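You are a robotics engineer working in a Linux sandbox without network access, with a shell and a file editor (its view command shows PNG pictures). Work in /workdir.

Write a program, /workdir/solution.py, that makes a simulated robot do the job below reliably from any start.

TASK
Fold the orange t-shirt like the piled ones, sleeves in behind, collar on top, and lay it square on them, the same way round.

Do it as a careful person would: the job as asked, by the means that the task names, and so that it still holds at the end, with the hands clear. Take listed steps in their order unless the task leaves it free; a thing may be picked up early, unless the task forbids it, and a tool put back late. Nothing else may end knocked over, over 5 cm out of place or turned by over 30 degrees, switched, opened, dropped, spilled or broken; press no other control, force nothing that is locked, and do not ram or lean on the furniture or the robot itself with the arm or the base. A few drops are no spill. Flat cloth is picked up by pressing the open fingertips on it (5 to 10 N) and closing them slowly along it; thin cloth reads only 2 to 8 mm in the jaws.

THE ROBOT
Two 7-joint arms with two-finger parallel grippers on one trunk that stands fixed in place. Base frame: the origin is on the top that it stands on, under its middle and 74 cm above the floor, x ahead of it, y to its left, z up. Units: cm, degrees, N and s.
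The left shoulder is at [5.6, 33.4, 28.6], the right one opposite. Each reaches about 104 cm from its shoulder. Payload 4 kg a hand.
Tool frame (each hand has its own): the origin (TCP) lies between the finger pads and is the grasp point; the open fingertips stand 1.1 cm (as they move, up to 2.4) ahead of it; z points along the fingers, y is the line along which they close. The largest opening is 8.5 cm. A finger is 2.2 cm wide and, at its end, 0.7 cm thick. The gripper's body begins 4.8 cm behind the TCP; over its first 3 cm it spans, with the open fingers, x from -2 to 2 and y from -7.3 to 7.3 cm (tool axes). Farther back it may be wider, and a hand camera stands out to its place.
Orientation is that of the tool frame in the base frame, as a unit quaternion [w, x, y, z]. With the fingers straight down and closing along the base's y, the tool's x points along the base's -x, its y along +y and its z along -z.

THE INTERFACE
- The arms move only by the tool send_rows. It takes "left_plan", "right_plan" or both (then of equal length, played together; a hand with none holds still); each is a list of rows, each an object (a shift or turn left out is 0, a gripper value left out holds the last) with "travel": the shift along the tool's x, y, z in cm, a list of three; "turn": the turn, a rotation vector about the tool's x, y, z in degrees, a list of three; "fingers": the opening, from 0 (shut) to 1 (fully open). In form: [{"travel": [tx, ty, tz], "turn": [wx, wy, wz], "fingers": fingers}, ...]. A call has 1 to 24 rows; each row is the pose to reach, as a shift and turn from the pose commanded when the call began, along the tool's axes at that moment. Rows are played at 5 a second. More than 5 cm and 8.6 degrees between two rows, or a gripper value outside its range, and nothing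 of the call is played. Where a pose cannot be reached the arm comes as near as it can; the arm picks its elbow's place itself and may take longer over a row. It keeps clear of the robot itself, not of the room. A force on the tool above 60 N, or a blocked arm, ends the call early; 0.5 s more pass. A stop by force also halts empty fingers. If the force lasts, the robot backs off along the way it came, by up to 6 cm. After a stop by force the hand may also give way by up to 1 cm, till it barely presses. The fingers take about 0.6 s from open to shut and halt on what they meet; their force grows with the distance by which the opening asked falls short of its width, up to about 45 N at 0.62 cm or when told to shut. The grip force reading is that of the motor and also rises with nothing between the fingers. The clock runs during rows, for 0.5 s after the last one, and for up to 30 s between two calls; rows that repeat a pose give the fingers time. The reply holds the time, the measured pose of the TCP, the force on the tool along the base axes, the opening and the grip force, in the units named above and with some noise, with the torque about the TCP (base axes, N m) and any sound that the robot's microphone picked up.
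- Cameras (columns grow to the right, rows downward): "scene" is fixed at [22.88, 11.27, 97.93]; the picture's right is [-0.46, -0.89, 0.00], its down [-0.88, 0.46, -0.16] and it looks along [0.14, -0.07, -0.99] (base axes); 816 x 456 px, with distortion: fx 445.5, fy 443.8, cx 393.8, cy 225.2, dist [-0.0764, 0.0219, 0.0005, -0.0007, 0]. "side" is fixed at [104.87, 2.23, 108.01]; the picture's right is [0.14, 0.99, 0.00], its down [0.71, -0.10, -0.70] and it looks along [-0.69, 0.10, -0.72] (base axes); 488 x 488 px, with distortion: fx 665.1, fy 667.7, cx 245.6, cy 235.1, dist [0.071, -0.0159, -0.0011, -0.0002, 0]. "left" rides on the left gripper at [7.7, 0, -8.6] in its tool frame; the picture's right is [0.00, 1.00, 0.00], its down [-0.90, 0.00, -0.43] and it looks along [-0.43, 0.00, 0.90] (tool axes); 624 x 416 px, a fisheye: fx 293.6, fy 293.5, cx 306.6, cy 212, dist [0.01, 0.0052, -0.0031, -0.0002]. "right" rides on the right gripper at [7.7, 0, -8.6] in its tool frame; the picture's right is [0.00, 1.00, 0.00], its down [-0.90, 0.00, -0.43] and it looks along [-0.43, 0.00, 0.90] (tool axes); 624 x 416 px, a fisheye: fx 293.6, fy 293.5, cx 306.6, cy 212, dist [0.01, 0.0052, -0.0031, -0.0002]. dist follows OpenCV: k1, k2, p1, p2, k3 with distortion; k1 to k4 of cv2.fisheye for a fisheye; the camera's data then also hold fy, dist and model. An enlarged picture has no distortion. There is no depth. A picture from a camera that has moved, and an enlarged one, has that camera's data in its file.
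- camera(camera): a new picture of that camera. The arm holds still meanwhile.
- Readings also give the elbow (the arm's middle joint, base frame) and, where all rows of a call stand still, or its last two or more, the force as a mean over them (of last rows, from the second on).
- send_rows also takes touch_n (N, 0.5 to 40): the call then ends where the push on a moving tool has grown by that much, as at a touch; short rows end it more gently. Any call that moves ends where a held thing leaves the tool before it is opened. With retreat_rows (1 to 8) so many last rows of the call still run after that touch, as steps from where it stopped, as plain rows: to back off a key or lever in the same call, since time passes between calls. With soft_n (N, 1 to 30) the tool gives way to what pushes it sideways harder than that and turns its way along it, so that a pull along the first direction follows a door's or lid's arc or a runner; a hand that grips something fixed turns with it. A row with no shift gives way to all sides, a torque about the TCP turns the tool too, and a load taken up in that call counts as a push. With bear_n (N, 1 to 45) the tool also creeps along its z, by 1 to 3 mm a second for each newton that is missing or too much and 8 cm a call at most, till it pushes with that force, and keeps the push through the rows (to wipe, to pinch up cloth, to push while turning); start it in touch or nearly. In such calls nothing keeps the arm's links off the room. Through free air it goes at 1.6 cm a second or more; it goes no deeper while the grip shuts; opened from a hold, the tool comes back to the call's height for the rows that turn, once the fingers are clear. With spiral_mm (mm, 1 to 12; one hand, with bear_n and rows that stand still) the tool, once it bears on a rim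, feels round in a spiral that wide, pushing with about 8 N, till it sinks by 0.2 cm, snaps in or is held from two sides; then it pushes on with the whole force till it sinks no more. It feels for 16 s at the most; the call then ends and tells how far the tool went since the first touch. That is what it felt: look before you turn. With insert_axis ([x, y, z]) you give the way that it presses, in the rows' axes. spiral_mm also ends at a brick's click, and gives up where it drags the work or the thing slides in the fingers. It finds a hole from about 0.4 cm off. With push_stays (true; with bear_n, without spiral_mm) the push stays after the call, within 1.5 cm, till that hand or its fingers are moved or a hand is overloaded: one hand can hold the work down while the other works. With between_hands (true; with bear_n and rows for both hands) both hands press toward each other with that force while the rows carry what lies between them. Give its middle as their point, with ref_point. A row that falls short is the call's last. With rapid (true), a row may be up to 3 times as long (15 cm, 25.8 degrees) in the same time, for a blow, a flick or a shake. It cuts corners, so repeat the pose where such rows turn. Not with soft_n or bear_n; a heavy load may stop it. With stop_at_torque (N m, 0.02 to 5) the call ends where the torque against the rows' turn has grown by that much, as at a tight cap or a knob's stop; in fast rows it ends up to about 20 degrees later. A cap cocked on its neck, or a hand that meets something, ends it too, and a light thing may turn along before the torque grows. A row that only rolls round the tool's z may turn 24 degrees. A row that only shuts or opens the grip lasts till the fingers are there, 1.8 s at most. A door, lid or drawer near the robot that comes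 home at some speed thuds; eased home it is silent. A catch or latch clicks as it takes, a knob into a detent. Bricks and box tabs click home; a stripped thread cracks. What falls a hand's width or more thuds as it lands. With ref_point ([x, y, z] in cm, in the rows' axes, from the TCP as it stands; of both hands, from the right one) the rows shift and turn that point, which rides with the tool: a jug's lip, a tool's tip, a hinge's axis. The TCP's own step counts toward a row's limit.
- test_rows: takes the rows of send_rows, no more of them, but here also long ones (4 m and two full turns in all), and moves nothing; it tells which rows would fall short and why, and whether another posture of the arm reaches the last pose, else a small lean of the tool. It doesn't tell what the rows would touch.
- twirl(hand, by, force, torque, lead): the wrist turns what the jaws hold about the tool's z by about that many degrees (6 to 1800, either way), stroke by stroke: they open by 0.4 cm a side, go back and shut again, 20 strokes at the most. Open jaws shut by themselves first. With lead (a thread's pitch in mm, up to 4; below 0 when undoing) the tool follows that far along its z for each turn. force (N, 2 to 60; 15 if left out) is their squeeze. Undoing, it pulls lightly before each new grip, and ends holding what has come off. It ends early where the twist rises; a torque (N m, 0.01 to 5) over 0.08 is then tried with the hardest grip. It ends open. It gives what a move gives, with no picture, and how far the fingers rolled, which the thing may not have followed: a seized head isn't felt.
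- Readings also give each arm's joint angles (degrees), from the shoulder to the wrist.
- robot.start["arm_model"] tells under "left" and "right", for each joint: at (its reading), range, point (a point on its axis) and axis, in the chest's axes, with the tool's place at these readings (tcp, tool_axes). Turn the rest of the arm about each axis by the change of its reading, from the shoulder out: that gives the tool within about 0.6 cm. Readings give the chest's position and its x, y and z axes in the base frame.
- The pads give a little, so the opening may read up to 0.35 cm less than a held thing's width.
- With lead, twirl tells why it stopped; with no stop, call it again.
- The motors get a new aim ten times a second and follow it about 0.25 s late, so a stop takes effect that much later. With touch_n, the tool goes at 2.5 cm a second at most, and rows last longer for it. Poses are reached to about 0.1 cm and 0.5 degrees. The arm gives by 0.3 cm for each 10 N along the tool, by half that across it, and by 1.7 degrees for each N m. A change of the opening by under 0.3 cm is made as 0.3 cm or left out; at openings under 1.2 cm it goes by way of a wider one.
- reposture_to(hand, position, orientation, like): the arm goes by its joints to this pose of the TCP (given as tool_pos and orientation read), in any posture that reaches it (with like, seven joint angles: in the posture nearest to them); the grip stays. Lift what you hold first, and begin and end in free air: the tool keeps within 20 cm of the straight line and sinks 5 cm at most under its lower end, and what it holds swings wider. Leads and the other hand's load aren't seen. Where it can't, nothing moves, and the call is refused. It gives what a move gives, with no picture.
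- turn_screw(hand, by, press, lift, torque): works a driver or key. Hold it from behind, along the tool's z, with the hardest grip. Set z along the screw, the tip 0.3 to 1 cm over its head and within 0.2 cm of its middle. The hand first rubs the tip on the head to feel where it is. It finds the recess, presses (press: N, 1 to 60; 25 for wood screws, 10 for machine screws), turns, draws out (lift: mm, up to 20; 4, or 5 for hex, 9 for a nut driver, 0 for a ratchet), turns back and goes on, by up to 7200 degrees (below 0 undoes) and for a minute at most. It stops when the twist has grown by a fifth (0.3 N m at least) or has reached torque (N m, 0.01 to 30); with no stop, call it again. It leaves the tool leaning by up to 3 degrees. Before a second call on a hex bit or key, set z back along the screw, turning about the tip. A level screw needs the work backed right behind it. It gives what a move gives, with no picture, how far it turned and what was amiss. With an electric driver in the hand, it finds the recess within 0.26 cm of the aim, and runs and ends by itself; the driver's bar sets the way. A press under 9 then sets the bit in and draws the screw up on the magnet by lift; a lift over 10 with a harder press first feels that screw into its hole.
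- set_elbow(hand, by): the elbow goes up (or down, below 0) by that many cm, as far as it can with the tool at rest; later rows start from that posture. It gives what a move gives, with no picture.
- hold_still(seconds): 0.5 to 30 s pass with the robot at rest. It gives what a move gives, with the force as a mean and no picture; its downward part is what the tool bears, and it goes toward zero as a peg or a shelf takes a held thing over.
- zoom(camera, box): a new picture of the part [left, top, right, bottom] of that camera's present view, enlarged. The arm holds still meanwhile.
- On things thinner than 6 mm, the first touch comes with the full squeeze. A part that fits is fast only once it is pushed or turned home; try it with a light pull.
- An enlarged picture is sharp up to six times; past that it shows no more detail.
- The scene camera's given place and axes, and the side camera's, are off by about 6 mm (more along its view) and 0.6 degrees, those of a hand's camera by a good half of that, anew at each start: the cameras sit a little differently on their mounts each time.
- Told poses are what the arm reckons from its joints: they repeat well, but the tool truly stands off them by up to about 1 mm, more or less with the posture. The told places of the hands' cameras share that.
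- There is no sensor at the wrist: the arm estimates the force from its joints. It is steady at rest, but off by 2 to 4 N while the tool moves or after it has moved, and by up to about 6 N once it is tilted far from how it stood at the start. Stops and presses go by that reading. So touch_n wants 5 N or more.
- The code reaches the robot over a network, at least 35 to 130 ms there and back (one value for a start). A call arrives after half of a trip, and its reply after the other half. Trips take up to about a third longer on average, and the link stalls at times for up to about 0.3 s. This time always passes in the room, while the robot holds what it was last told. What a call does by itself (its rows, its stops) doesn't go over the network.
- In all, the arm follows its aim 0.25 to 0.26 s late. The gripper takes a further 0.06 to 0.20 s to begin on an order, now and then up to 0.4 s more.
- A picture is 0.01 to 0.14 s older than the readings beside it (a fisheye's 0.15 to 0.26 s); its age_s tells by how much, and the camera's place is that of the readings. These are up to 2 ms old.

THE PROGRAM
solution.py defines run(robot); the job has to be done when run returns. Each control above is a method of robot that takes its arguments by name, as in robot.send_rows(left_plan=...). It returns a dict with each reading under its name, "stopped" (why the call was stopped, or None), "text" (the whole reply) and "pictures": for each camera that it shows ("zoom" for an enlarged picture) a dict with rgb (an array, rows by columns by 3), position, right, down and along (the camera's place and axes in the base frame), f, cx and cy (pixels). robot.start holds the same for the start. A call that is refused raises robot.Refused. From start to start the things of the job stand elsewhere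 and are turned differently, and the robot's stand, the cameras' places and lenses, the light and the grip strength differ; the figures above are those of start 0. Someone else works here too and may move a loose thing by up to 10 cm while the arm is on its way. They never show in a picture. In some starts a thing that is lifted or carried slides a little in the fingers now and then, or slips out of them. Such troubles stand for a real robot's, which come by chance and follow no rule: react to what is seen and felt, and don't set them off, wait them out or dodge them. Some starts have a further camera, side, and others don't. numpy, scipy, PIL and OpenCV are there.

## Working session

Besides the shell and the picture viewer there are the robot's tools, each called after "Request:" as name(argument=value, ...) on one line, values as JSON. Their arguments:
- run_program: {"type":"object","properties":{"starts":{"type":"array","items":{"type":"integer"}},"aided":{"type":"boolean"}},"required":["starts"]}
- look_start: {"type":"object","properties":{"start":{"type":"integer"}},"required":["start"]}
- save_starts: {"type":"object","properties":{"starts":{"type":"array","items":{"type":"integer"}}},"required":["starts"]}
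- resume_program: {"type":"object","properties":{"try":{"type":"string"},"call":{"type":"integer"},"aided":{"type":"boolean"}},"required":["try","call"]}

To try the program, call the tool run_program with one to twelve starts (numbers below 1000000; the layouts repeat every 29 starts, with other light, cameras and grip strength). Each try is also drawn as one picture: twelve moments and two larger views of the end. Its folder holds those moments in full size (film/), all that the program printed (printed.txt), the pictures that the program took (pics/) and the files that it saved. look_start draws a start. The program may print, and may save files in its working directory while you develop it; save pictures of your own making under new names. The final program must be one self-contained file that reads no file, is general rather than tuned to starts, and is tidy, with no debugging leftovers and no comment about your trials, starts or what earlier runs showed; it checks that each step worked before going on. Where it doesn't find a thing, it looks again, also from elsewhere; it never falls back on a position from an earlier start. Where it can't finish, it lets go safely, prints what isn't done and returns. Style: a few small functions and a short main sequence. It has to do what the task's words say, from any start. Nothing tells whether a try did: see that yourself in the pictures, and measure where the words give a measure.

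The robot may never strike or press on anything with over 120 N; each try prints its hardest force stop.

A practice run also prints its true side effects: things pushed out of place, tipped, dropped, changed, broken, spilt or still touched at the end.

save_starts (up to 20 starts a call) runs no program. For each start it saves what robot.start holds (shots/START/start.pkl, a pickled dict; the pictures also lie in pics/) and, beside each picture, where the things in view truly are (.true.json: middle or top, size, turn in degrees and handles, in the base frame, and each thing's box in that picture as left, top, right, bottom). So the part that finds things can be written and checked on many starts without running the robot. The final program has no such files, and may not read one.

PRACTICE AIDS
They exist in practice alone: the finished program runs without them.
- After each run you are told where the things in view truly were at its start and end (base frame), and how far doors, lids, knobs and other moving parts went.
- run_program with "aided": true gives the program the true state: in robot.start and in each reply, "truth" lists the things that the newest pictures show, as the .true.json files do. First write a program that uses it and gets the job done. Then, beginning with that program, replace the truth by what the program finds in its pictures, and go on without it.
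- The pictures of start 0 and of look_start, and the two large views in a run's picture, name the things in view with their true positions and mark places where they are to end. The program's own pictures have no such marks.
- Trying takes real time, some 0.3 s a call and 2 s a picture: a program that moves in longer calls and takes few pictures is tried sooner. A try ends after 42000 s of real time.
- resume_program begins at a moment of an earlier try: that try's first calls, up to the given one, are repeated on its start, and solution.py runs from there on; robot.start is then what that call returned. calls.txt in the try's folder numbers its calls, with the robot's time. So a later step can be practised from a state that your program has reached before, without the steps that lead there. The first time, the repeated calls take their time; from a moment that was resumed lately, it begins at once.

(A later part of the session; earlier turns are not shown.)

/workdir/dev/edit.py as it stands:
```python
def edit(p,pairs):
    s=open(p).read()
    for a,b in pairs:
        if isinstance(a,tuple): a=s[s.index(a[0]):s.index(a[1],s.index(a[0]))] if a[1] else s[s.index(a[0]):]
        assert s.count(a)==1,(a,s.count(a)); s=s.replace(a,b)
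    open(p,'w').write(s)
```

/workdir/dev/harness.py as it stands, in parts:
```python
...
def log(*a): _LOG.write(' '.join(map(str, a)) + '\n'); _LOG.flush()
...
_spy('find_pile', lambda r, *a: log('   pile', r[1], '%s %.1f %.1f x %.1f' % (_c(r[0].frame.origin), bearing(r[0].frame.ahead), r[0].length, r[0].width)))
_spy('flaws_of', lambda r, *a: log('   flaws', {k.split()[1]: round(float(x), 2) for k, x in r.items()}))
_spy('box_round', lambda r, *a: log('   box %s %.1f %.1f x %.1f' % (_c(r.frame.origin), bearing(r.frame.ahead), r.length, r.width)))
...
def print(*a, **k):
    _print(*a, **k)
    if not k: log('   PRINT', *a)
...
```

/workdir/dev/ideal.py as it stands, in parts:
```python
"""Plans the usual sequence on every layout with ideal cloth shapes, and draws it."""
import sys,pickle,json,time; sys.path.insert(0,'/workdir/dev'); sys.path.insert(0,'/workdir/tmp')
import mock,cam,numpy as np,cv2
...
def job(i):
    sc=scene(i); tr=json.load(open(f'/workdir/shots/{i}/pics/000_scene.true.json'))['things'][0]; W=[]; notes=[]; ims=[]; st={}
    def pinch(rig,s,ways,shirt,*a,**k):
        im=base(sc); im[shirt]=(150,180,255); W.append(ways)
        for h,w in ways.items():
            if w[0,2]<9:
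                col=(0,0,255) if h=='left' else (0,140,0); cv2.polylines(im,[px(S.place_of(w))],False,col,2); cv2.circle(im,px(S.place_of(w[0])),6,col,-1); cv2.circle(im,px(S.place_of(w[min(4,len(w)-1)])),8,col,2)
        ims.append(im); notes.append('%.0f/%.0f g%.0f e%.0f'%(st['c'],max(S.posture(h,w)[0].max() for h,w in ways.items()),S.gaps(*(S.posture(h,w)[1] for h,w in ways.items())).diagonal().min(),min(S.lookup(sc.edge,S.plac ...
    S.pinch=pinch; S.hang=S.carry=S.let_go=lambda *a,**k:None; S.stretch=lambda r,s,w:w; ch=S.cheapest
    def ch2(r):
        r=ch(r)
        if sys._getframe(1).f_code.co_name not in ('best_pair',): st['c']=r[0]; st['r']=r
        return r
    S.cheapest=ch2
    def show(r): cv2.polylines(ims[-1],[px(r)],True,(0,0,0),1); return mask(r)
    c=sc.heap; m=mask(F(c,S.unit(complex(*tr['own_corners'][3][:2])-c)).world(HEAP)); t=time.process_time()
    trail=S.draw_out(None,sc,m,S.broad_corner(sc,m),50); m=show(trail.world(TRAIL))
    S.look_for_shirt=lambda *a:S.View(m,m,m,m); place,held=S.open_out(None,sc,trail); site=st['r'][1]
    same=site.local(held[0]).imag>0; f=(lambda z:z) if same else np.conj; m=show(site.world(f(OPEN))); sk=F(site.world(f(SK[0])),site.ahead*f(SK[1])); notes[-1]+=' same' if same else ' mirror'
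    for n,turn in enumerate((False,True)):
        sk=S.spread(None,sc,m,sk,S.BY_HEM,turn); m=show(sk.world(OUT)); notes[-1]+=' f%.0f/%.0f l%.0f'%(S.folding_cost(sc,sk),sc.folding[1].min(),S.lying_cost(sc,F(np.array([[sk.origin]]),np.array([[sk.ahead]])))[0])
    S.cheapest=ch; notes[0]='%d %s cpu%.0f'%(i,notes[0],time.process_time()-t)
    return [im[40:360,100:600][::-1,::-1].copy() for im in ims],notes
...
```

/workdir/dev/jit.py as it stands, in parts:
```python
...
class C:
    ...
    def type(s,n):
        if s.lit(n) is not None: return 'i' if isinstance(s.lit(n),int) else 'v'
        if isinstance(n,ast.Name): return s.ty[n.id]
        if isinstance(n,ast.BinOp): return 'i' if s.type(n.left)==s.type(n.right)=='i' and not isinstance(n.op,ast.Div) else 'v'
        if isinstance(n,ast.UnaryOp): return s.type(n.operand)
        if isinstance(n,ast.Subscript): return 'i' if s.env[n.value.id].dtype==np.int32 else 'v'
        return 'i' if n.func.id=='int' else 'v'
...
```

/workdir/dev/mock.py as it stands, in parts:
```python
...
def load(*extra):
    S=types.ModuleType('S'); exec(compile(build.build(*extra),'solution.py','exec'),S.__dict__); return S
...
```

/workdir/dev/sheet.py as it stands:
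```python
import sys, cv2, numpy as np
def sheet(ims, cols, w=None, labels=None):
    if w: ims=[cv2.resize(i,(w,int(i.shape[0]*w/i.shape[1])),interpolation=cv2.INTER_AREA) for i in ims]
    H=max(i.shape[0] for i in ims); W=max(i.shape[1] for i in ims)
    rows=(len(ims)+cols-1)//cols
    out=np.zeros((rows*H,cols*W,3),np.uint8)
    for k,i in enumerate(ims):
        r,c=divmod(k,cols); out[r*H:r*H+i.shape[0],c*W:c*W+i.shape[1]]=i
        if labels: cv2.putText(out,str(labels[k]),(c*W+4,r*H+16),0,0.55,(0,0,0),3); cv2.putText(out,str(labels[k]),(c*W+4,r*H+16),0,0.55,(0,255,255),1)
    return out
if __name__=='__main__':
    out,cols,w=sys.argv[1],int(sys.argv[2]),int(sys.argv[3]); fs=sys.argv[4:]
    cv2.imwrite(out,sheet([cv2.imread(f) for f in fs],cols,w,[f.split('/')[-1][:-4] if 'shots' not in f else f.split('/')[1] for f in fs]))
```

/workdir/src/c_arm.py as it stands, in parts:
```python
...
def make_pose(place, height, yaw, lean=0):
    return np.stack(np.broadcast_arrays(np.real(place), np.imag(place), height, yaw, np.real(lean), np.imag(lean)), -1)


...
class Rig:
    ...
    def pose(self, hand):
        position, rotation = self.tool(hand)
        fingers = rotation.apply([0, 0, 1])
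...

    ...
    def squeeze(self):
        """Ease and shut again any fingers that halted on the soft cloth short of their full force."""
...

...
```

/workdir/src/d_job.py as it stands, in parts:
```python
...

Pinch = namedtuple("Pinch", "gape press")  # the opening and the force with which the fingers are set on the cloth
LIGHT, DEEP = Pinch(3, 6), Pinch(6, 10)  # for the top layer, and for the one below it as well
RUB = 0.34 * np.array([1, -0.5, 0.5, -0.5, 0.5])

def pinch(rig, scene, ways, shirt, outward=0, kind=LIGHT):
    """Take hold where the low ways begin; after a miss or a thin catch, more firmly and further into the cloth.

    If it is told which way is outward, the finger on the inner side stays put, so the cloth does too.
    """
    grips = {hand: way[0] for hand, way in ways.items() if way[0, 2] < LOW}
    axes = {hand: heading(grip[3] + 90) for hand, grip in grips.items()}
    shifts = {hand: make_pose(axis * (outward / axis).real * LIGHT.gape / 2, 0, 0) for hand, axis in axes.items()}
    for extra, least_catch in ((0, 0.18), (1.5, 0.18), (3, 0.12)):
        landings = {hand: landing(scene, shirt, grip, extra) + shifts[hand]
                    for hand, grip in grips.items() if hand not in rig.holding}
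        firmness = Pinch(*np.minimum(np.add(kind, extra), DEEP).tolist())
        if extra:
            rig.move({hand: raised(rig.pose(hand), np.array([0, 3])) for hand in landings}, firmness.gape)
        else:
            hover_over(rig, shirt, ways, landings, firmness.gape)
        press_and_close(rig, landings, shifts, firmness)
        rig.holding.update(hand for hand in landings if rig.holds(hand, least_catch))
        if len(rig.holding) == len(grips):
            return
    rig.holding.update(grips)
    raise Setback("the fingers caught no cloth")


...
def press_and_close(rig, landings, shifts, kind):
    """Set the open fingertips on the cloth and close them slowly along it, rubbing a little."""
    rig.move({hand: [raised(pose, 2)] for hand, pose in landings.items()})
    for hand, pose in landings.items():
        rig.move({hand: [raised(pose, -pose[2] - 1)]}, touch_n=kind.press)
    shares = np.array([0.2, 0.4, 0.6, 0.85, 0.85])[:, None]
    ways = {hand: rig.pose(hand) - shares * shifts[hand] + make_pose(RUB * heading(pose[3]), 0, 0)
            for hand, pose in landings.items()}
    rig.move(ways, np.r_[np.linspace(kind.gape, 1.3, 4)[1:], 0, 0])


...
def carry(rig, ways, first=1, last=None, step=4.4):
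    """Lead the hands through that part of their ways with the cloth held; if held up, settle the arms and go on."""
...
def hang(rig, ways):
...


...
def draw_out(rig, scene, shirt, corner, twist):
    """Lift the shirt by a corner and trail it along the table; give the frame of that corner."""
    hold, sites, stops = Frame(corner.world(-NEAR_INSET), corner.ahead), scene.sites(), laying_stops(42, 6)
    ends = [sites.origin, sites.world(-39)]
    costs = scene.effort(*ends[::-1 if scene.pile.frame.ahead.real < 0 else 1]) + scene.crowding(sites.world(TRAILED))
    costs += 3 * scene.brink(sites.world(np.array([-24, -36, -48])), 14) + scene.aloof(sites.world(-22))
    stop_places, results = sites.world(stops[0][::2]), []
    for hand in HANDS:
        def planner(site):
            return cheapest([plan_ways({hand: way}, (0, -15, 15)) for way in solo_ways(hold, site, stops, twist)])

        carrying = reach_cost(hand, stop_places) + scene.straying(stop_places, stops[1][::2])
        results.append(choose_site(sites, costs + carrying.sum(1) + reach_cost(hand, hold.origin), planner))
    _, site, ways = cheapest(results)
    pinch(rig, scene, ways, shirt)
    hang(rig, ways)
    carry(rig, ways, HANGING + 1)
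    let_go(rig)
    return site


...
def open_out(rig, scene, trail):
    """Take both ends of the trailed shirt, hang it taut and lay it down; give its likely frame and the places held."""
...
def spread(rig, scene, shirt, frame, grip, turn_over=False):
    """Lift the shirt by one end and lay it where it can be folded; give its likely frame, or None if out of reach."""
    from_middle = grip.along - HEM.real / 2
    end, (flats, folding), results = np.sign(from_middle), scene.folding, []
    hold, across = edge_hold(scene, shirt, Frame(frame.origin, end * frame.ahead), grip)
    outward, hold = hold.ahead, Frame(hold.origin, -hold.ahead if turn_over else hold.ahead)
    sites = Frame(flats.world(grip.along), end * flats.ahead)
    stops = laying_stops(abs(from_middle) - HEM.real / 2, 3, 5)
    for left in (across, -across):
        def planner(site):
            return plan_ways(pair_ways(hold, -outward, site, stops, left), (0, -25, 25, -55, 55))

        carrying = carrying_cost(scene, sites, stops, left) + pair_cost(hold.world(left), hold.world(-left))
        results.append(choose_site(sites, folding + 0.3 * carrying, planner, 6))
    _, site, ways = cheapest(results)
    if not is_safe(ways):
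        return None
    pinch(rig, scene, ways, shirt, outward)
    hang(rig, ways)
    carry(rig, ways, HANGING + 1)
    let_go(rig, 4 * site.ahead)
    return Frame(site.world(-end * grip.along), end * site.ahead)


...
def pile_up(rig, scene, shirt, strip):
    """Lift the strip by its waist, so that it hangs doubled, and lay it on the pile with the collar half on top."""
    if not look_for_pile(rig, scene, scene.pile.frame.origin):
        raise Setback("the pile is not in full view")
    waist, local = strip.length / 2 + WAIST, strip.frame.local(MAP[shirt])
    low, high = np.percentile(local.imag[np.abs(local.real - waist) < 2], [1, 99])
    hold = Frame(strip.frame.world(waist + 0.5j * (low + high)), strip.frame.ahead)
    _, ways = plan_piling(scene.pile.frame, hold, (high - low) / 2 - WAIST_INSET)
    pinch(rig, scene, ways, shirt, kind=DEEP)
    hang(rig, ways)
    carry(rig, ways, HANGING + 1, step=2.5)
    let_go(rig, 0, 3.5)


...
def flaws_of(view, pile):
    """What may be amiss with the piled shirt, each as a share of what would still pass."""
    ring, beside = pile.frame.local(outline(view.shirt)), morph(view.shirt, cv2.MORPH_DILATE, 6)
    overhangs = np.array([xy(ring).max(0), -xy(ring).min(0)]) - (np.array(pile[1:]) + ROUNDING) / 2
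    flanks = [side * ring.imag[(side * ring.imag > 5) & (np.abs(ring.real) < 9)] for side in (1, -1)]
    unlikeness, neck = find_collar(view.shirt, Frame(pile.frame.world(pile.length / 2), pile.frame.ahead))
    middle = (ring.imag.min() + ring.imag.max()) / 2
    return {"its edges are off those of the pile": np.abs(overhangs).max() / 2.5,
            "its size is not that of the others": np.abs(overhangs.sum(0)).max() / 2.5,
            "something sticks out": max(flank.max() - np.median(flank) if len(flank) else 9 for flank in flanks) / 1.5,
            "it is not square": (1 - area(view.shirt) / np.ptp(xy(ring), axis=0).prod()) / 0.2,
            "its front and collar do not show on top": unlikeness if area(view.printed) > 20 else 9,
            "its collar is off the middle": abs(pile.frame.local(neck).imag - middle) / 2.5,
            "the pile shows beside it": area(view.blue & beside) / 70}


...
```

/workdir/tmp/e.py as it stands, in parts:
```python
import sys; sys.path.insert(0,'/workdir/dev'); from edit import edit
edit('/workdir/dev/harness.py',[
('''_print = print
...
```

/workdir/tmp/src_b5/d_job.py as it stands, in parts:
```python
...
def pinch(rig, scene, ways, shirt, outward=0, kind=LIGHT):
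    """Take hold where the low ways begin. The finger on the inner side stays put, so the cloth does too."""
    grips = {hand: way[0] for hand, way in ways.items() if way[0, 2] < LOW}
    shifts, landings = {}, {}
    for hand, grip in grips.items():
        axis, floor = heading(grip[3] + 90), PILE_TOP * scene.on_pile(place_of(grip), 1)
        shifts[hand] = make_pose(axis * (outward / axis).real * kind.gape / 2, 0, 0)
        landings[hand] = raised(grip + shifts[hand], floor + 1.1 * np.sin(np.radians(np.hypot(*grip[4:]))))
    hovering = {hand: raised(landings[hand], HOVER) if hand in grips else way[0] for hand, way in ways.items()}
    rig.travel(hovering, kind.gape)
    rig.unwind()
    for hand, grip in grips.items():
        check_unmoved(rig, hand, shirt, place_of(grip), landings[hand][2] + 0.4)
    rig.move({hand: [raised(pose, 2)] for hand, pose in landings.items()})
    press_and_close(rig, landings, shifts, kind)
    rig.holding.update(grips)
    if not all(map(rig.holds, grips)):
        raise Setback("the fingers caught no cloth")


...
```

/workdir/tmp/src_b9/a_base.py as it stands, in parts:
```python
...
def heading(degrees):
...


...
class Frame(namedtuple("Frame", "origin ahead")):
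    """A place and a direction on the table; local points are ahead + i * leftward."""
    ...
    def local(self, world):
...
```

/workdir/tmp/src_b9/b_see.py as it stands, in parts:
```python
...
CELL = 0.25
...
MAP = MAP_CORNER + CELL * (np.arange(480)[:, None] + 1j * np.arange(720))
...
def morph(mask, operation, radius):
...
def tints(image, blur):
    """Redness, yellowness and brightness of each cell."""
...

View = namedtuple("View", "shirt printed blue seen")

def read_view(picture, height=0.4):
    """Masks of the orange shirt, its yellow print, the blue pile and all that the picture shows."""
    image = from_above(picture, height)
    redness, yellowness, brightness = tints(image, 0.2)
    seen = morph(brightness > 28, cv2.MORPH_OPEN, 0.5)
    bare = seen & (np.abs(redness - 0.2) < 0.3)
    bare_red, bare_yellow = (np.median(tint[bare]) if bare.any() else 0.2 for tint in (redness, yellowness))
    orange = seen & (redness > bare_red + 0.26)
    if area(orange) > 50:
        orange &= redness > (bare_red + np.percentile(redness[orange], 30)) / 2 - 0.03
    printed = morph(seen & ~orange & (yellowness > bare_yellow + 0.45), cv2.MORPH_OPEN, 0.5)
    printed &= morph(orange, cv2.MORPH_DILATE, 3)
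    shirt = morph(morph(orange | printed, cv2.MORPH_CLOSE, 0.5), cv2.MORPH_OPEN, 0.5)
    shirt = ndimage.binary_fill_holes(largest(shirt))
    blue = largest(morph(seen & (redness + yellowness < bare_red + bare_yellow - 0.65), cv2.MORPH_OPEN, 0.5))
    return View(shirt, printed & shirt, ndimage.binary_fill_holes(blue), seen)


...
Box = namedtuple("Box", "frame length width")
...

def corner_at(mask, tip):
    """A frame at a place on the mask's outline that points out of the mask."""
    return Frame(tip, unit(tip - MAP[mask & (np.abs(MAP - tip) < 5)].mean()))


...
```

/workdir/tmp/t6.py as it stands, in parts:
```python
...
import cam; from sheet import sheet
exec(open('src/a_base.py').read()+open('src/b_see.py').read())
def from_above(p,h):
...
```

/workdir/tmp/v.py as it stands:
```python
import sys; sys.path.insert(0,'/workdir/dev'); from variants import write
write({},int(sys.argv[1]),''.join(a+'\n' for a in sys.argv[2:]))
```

```bash
cd /workdir; cp -r src tmp/src_b10; grep -n "View(" -r src dev/*.py tmp/n1.py | cut -c1-160; python3 - <<'EOF'
import sys; sys.path.insert(0,'/workdir/dev'); from edit import edit
edit('src/b_see.py',[
('View = namedtuple("View", "shirt printed blue seen")','View = namedtuple("View", "shirt printed blue seen image")'),
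('ndimage.binary_fill_holes(blue), seen)','ndimage.binary_fill_holes(blue), seen, image)'),
('''def corner_at(''','''def creasing(view, frame):
    """How steeply the shading of the plain cloth changes across the middle of a folded shirt, per cm."""
    redness, _, brightness = tints(view.image, 0.35)
    plain = morph(view.shirt & (redness > np.median(redness[view.shirt]) - 0.15), cv2.MORPH_ERODE, 1)
    plain &= np.abs(frame.local(MAP).real + 1.5) < 6
    slope_x, slope_y = np.gradient(np.log(brightness + 6), CELL)
    return np.sqrt((((slope_x + 1j * slope_y) / frame.ahead).imag[plain] ** 2).sum() / (plain.sum() + 1))


def corner_at('''),
])
edit('src/d_job.py',[
(('Pinch = namedtuple','RUB ='),'''# The fingers are set on the cloth with an opening and a force, and may sink further as they close.
Pinch = namedtuple("Pinch", "gape press sink")
LIGHT, FIRM, DEEP = Pinch(3, 6, 0), Pinch(3, 6, 0.12), Pinch(6, 10, 0)  # for a heap, a flat shirt and a folded one
'''),
('def pinch(rig, scene, ways, shirt, outward=0, kind=LIGHT):','def pinch(rig, scene, ways, shirt, kind, outward=0):'),
('* LIGHT.gape / 2','* kind.gape / 2'),
('firmness = Pinch(*np.minimum(np.add(kind, extra), DEEP).tolist())','firmness = Pinch(min(kind.gape + extra, DEEP.gape), min(kind.press + extra, DEEP.press), kind.sink)'),
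('make_pose(RUB * heading(pose[3]), 0, 0)','make_pose(RUB * heading(pose[3]), -kind.sink, 0)'),
('''    pinch(rig, scene, ways, shirt)
    hang(rig, ways)''','''    pinch(rig, scene, ways, shirt, LIGHT)
    hang(rig, ways)'''),
('''    pinch(rig, scene, ways, shirt)
    rig.squeeze()''','''    pinch(rig, scene, ways, shirt, LIGHT)
    rig.squeeze()'''),
('pinch(rig, scene, ways, shirt, outward)','pinch(rig, scene, ways, shirt, FIRM, outward)'),
('''    pinch(rig, scene, ways, shirt)
    carry(rig, ways, 1, 3)''','''    pinch(rig, scene, ways, shirt, FIRM)
    carry(rig, ways, 1, 3)'''),
('shirt, kind=DEEP)','shirt, DEEP)'),
('''            "it is not square"''','''            "it is not smooth": creasing(view, pile.frame) / 0.12,
            "it is not square"'''),
])
edit('dev/harness.py',[("k.split()[1]: round","k.split()[-1] if k.startswith('it is') else k.split()[1]: round")])
edit('dev/ideal.py',[("S.View(m,m,m,m)","S.View(m,m,m,m,m)"),("S.open_out(None,sc,trail)","S.open_out(type('R',(),{'squeeze':lambda s:0})(),sc,trail)")])
EOF
python3 dev/build.py; awk 'length>120' src/*.py; cat > tmp/h6.py <<'EOF'
import sys,pickle; sys.path.insert(0,'/workdir/dev')
import mock,numpy as np
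from cam import load
S=mock.load()
for o in pickle.load(open('/workdir/tmp/piled.pkl','rb')):
    v=S.read_view(load(o['f']),S.PILE_TOP+1); b=S.Box(S.Frame(complex(*o['est'][:2]),S.heading(o['est'][2])),*o['est'][3:])
    f=S.flaws_of(v,b); print(o['run'].ljust(13),*['%.2f'%x for x in f.values()],'REFOLD' if max(f.values())>.8 else '')
print(list(f))
EOF
python3 tmp/h6.py
```

```text
src/b_see.py:83:    return View(shirt, printed & shirt, ndimage.binary_fill_holes(blue), seen)
dev/ideal.py:30:    S.look_for_shirt=lambda *a:S.View(m,m,m,m); place,held=S.open_out(None,sc,trail); site=st['r'][1]
016_start17   0.40 0.49 0.56 0.25 0.57 0.21 0.43 0.00 
016_start24   0.33 0.58 0.53 0.28 0.46 0.21 0.14 0.00 
016_start25   0.46 0.26 0.55 0.19 0.50 0.26 0.13 0.00 
016_start26   0.81 0.78 0.66 0.64 0.73 0.19 0.55 0.00 REFOLD
016_start9    0.69 0.41 0.26 0.46 0.48 0.32 0.14 0.00 
017_start13   0.48 0.57 0.65 0.27 0.62 0.21 0.76 0.00 
017_start19   0.65 0.64 0.65 0.31 0.56 0.22 0.67 0.00 
017_start23   0.81 0.66 0.64 0.51 0.56 0.22 0.26 0.00 REFOLD
018_start1    0.45 0.50 0.61 0.18 0.62 0.21 0.63 0.00 
018_start28   0.71 0.95 0.81 0.76 0.79 1.05 0.89 0.00 REFOLD
019_start414  0.18 0.19 0.48 0.60 0.57 0.21 0.23 0.00 
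019_start417  0.30 0.51 0.40 0.27 0.49 0.18 0.09 0.00 
019_start420  0.66 0.75 0.35 0.23 0.55 0.20 0.07 0.00 
019_start421  0.40 0.19 0.41 0.59 0.50 0.22 0.67 0.00 
019_start428  0.54 0.63 0.38 0.28 0.63 0.24 0.17 0.00 
021_start437  0.67 0.37 0.44 0.43 0.56 0.24 0.59 0.00 
021_start437  0.54 0.42 0.35 0.24 0.48 0.19 0.48 0.00 
021_start439  0.53 0.45 0.27 0.49 0.43 0.38 0.73 0.00 
021_start439  0.33 0.32 0.45 0.35 0.52 0.58 0.78 0.00 
021_start440  0.56 0.36 0.65 0.25 0.60 0.17 0.10 0.00 
021_start440  0.56 0.48 0.65 0.22 0.61 0.41 0.27 0.00 
021_start445  0.68 0.69 0.58 0.34 0.63 0.18 0.65 0.00 
021_start445  0.58 0.45 0.32 0.33 0.43 0.18 0.39 0.00 
021_start455  0.56 0.89 0.80 0.42 0.70 0.30 1.27 0.00 REFOLD
021_start462  0.57 0.64 0.36 0.25 0.45 0.19 0.51 0.00 
022_start493  0.38 0.47 0.36 0.34 0.46 0.43 0.42 0.00 
022_start494  0.26 0.13 0.36 0.20 0.50 0.16 0.08 0.00 
022_start496  0.44 0.62 0.49 0.23 0.58 0.21 0.25 0.00 
022_start499  0.71 0.60 0.79 0.21 0.65 0.63 0.14 0.00 
022_start500  0.23 0.41 0.42 0.34 0.59 0.23 0.22 0.00 
022_start502  0.44 0.58 0.47 0.22 0.51 0.19 0.03 0.00 
022_start508  0.51 0.67 0.53 1.17 0.67 0.35 0.33 0.00 REFOLD
022_start511  0.34 0.45 0.32 0.36 0.45 0.20 0.00 0.00 
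022_start518  0.36 0.16 0.50 0.23 0.40 0.22 0.21 0.00 
['its edges are off those of the pile', 'its size is not that of the others', 'something sticks out', 'it is not smooth', 'it is not square', 'its front and collar do not show on top', 'its collar is off the middle', 'the pile shows beside it']
```

```bash
cd /workdir; timeout 560 python3 dev/mock.py 15 4 0 12 "begin='flat'" TMAX=250 "extra=('harness.py',)" 2>&1 | tail -20; python3 tmp/v.py 9000; tail -3 solution.py
```

```text
15 B GOOD z4.2 L24.9 W19.3 s1.0 e[0.0,1.9,1.1,-0.7] top0.99 t183 act79 cpu13 wall57 |spread 57/6 ~runwi-56 |spread 64/7 |spread 46/1 ~runwi-44 |tuck 2/0 |tuck 1/0 |pile_u 0/15 ~lunwi-52 <The shirt lies folded on the pile.> 
      s:pinch/press_/_logge=14#101r[33,-25,0,88,0,10]
4 B BAD none t253 act126 cpu13 wall59 |tuck 1/0 |tuck 3/0 |pile_u 0/2 ~lunwi37 <Folding again: its edges are off those of the pile> |spread 35/0 |draw_o 3/1 |open_o 12/0 |draw_o 14/1 ~lunwi-73 ~lunwi46 |open_o 12/0 |spread 32/0 <TMAX> 
      c:hover_/travel/_logge=-1#45 m:hover_/travel/_logge=-1#45
0 A BAD z5.2 L22.3 W20.2 s2.5 e[-1.1,0.4,1.9,-0.6] top0.91 t250 act116 cpu18 wall60 |tuck 7/1 ~lunwi-38 |tuck 1/0 |pile_u 0/5 ~runwi-113 <Folding again: it is not smooth> |spread 48/0 |spread 43/0 |spread 46/4 |tuck 18/7 |tuck 1/0 |pile_u 0/11 <Folding again: it is not smooth> |spread 49/0 <TMAX> 
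      e:look_a/travel/_logge=113#63r c:hover_/travel/_logge=0#66 m:hover_/travel/_logge=1#66 c:pinch/press_/_logge=0#69 m:pinch/press_/_logge=1#69 m:_g/carry/_logge=-1#73
12 C BAD z-1.3 L43.2 W39.3 s12.0 e[31.8,-11.6,44.7,-24.3] top0.51 t250 act115 cpu20 wall60 |tuck 1/0 |tuck 1/0 |pile_u 0/4 <Folding again: its edges are off those of the pile> |spread 22/2 |draw_o 3/1 |open_o 5/0 ~lunwi-33 |spread 28/3 ~runwi49 |spread 35/1 |spread 17/0 <TMAX> 
VARIANTS = {}
WALL = 9000
VARIANTS = {}
```

Request:
run_program(starts=[537,526,542,547,534,538,543,545,548,522,550,528], aided=true)

```text
start 537: the program ran to its end; ended at 463 s after 238 calls; force stops 0; side effects: lemon tee is still touched; picture: runs/023_start537/film.png
truly, at the start (base frame, cm): orange t-shirt middle [28.1, -13.1, 2.6], its own corners (two of the hem, then the upper outer ends) [[26.6, -11.9, 0.1], [28.3, -18.4, 0.1], [29.5, -22.5, 0.5], [23.7, -4.2, 0.1]], the middle of its top edge [25.1, -24.1, 0.1], 24% lying open; folded blue t-shirt middle [29.7, 12.2, 3.1], turned 59.0 degrees; folded green t-shirt middle [30.5, 12.4, 1.0], turned 56.0 degrees
truly, at the end (base frame, cm): orange t-shirt middle [29.6, -14.3, 0.8], its own corners (two of the hem, then the upper outer ends) [[52.3, -24.4, -1.8], [46.3, 2.8, 0.2], [23.7, -4.9, 2.9], [23.6, -22.8, 0.1]], the middle of its top edge [21.2, -18.6, 2.7], 65% lying open; folded blue t-shirt middle [29.7, 12.2, 3.1], turned 58.0 degrees; folded green t-shirt middle [30.4, 12.4, 1.0], turned 56.0 degrees
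Folding again: it is not smooth
wall

start 526: the program ran to its end; ended at 226 s after 118 calls; force stops 0; side effects: none; picture: runs/023_start526/film.png
truly, at the start (base frame, cm): orange t-shirt middle [36.8, -22.8, 2.6], its own corners (two of the hem, then the upper outer ends) [[35.1, -22.0, 0.1], [38.0, -28.0, 0.1], [39.8, -31.8, 0.5], [30.9, -14.9, 0.1]], the middle of its top edge [35.8, -34.3, 0.1], 24% lying open; folded blue t-shirt middle [29.4, 9.0, 3.1], turned 77.0 degrees; folded green t-shirt middle [29.8, 10.0, 1.0], turned 74.0 degrees
truly, at the end (base frame, cm): orange t-shirt middle [30.6, 9.6, 5.8], its own corners (two of the hem, then the upper outer ends) [[21.6, 4.9, 4.8], [27.1, 16.5, 4.7], [25.5, 14.4, 4.3], [26.7, 14.0, 4.6]], the middle of its top edge [18.2, 12.7, 4.0], 29% lying open
The shirt lies folded on the pile.

start 542: the program ran to its end; ended at 210 s after 120 calls; force stops 0; side effects: none; picture: runs/023_start542/film.png
truly, at the start (base frame, cm): orange t-shirt middle [33.7, -22.9, 2.6], its own corners (two of the hem, then the upper outer ends) [[32.0, -22.3, 0.1], [35.5, -28.0, 0.1], [37.7, -31.5, 0.5], [27.0, -15.7, 0.1]], the middle of its top edge [34.0, -34.4, 0.1], 24% lying open
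truly, at the end (base frame, cm): orange t-shirt middle [31.6, 23.2, 5.8], its own corners (two of the hem, then the upper outer ends) [[24.9, 20.0, 4.8], [25.1, 29.1, 4.6], [25.8, 21.5, 6.2], [27.2, 25.1, 4.5]], the middle of its top edge [19.2, 23.4, 4.2], 30% lying open
The shirt lies folded on the pile.

start 547: the program ran to its end; ended at 220 s after 121 calls; force stops 0; side effects: none; picture: runs/023_start547/film.png
truly, at the start (base frame, cm): orange t-shirt middle [31.1, -17.5, 2.6], its own corners (two of the hem, then the upper outer ends) [[29.5, -16.4, 0.1], [31.7, -22.8, 0.1], [33.0, -26.8, 0.5], [26.2, -8.9, 0.1]], the middle of its top edge [28.8, -28.7, 0.1], 24% lying open
truly, at the end (base frame, cm): orange t-shirt middle [31.4, 23.7, 6.2], its own corners (two of the hem, then the upper outer ends) [[24.2, 20.7, 5.0], [24.9, 29.3, 5.7], [27.2, 20.4, 6.7], [26.6, 24.3, 5.6]], the middle of its top edge [19.7, 24.4, 4.3], 26% lying open
The shirt lies folded on the pile.

start 534: the program ran to its end; ended at 548 s after 293 calls; force stops 0; side effects: none; picture: runs/023_start534/film.png
truly, at the start (base frame, cm): orange t-shirt middle [17.5, 6.9, 2.6], its own corners (two of the hem, then the upper outer ends) [[19.4, 6.5, 0.1], [15.2, 11.7, 0.1], [12.5, 15.0, 0.5], [25.1, 0.6, 0.1]], the middle of its top edge [15.9, 18.3, 0.1], 24% lying open; folded blue t-shirt middle [25.6, -15.6, 3.1], turned -75.0 degrees; folded green t-shirt middle [25.8, -15.8, 1.0], turned -78.0 degrees; white laundry tub middle [57.0, 57.0, 5.0], turned -87.0 degrees
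truly, at the end (base frame, cm): orange t-shirt middle [40.5, 15.6, 1.1], its own corners (two of the hem, then the upper outer ends) [[22.6, -0.5, 0.2], [33.0, -3.8, 0.3], [46.0, 27.0, 0.5], [44.0, 25.4, 0.1]], the middle of its top edge [50.4, 30.3, 0.4], 50% lying open
Folding again: its size is not that of the others
wall

start 538: the program ran to its end; ended at 527 s after 293 calls; force stops 0; side effects: lemon tee is still touched; picture: runs/023_start538/film.png
truly, at the start (base frame, cm): orange t-shirt middle [30.5, 3.2, 2.6], its own corners (two of the hem, then the upper outer ends) [[29.0, 4.4, 0.1], [30.1, -2.2, 0.1], [30.9, -6.3, 0.5], [26.9, 12.4, 0.1]], the middle of its top edge [26.4, -7.6, 0.1], 24% lying open; folded blue t-shirt middle [42.8, 29.8, 3.1], turned 16.0 degrees; folded green t-shirt middle [43.4, 29.4, 1.0], turned 14.0 degrees
truly, at the end (base frame, cm): orange t-shirt middle [22.2, 1.6, 0.6], its own corners (two of the hem, then the upper outer ends) [[40.9, 17.1, 0.4], [21.3, 25.4, 0.2], [21.4, -4.9, 0.7], [37.7, -14.7, 0.6]], the middle of its top edge [11.9, -15.6, 0.2], 70% lying open
Folding again: its size is not that of the others
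wall

start 543: the program ran to its end; ended at 510 s after 272 calls; force stops 0; side effects: none; picture: runs/023_start543/film.png
truly, at the start (base frame, cm): orange t-shirt middle [32.6, -29.3, 2.6], its own corners (two of the hem, then the upper outer ends) [[30.7, -28.9, 0.1], [34.9, -34.1, 0.1], [37.6, -37.4, 0.5], [25.0, -22.9, 0.1]], the middle of its top edge [34.2, -40.7, 0.1], 24% lying open; folded blue t-shirt middle [25.3, 6.5, 3.1], turned 90.0 degrees; folded green t-shirt middle [25.4, 7.4, 1.0], turned 88.0 degrees
truly, at the end (base frame, cm): orange t-shirt middle [26.6, 6.6, 6.1], its own corners (two of the hem, then the upper outer ends) [[20.2, 1.3, 5.2], [20.5, 14.6, 4.3], [20.7, 5.8, 5.8], [21.5, 4.8, 4.3]], the middle of its top edge [14.8, 7.7, 4.3], 27% lying open; folded blue t-shirt middle [25.3, 7.2, 3.1], turned 89.0 degrees; folded green t-shirt middle [25.4, 7.5, 1.0], turned 88.0 degrees
Folding again: its size is not that of the others
Folding again: something sticks out
wall

start 545: the program ran to its end; ended at 469 s after 242 calls; force stops 0; side effects: lemon tee is still touched; picture: runs/023_start545/film.png
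truly, at the start (base frame, cm): orange t-shirt middle [33.9, -16.0, 2.6], its own corners (two of the hem, then the upper outer ends) [[32.2, -15.0, 0.1], [34.6, -21.3, 0.1], [36.1, -25.2, 0.5], [28.6, -7.6, 0.1]], the middle of its top edge [32.0, -27.3, 0.1], 24% lying open; folded blue t-shirt middle [23.2, 11.6, 3.1], turned 61.0 degrees; folded green t-shirt middle [23.8, 11.8, 1.0], turned 59.0 degrees
truly, at the end (base frame, cm): orange t-shirt middle [26.2, -24.9, 1.0], its own corners (two of the hem, then the upper outer ends) [[27.0, -44.5, 2.9], [43.6, -35.4, 0.4], [28.0, -16.5, 0.1], [13.0, -16.9, 1.1]], the middle of its top edge [17.5, -13.3, 0.2], 64% lying open; white laundry tub middle [-12.0, -62.0, 5.0], turned 93.0 degrees
Folding again: something sticks out
wall

start 548: the program ran to its end; ended at 500 s after 273 calls; force stops 0; side effects: lemon tee is still touched; picture: runs/023_start548/film.png
truly, at the start (base frame, cm): orange t-shirt middle [26.9, -18.6, 2.6], its own corners (two of the hem, then the upper outer ends) [[25.5, -17.4, 0.1], [26.6, -24.0, 0.1], [27.3, -28.1, 0.5], [23.5, -9.4, 0.1]], the middle of its top edge [22.7, -29.4, 0.1], 24% lying open; folded blue t-shirt middle [23.7, 5.8, 3.1], turned 64.0 degrees; folded green t-shirt middle [24.4, 6.0, 1.0], turned 61.0 degrees
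truly, at the end (base frame, cm): orange t-shirt middle [23.7, 7.1, 5.8], its own corners (two of the hem, then the upper outer ends) [[16.8, 2.5, 5.0], [20.5, 13.7, 4.6], [15.9, 18.6, 0.8], [13.9, 4.4, 4.7]], the middle of its top edge [16.1, 16.1, 5.7], 27% lying open; folded blue t-shirt middle [23.7, 5.8, 3.1], turned 64.0 degrees; folded green t-shirt middle [24.4, 6.0, 1.0], turned 61.0 degrees
Folding again: it is not smooth
wall

start 522: the program ran to its end; ended at 483 s after 261 calls; force stops 0; side effects: lemon tee is still touched; picture: runs/023_start522/film.png
truly, at the start (base frame, cm): orange t-shirt middle [31.3, 1.7, 2.6], its own corners (two of the hem, then the upper outer ends) [[31.2, 3.6, 0.1], [27.4, -2.0, 0.1], [25.1, -5.5, 0.5], [35.2, 10.8, 0.1]], the middle of its top edge [21.0, -3.3, 0.1], 24% lying open; folded blue t-shirt middle [44.4, 28.3, 3.1], turned 28.0 degrees; folded green t-shirt middle [45.3, 28.5, 1.0], turned 26.0 degrees
truly, at the end (base frame, cm): orange t-shirt middle [23.5, 5.2, 0.9], its own corners (two of the hem, then the upper outer ends) [[34.5, -15.9, 0.2], [43.3, -6.9, 0.2], [14.4, 11.6, 0.5], [20.6, 14.3, 0.1]], the middle of its top edge [11.3, 20.9, 0.6], 50% lying open; folded blue t-shirt middle [44.4, 28.3, 3.1], turned 28.0 degrees; folded green t-shirt middle [45.3, 28.5, 1.0], turned 26.0 degrees
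wall

start 550: the program ran to its end; ended at 212 s after 116 calls; force stops 0; side effects: none; picture: runs/023_start550/film.png
truly, at the start (base frame, cm): orange t-shirt middle [21.0, 1.3, 2.6], its own corners (two of the hem, then the upper outer ends) [[19.7, 2.7, 0.1], [20.0, -4.0, 0.1], [20.3, -8.2, 0.5], [18.5, 10.8, 0.1]], the middle of its top edge [15.7, -9.0, 0.1], 24% lying open; folded blue t-shirt middle [46.0, 27.8, 3.1], turned 28.0 degrees; folded green t-shirt middle [46.9, 28.0, 1.0], turned 26.0 degrees
truly, at the end (base frame, cm): orange t-shirt middle [47.3, 26.1, 5.7], its own corners (two of the hem, then the upper outer ends) [[37.0, 27.3, 5.6], [48.1, 33.1, 4.7], [42.0, 28.6, 5.2], [47.3, 32.4, 4.5]], the middle of its top edge [42.3, 37.7, 4.3], 29% lying open
The shirt lies folded on the pile.

start 528: the program ran to its end; ended at 218 s after 119 calls; force stops 0; side effects: none; picture: runs/023_start528/film.png
truly, at the start (base frame, cm): orange t-shirt middle [26.1, -9.5, 2.6], its own corners (two of the hem, then the upper outer ends) [[24.4, -8.7, 0.1], [27.6, -14.6, 0.1], [29.7, -18.3, 0.5], [19.8, -1.9, 0.1]], the middle of its top edge [25.8, -21.0, 0.1], 24% lying open; folded blue t-shirt middle [31.8, 19.8, 3.1], turned 109.0 degrees; folded green t-shirt middle [31.5, 20.3, 1.0], turned 106.0 degrees
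truly, at the end (base frame, cm): orange t-shirt middle [33.7, 20.9, 5.9], its own corners (two of the hem, then the upper outer ends) [[28.4, 15.9, 4.8], [26.7, 21.3, 4.7], [28.2, 20.1, 5.5], [30.0, 19.7, 5.7]], the middle of its top edge [22.6, 17.7, 4.3], 28% lying open
The shirt lies folded on the pile.
```

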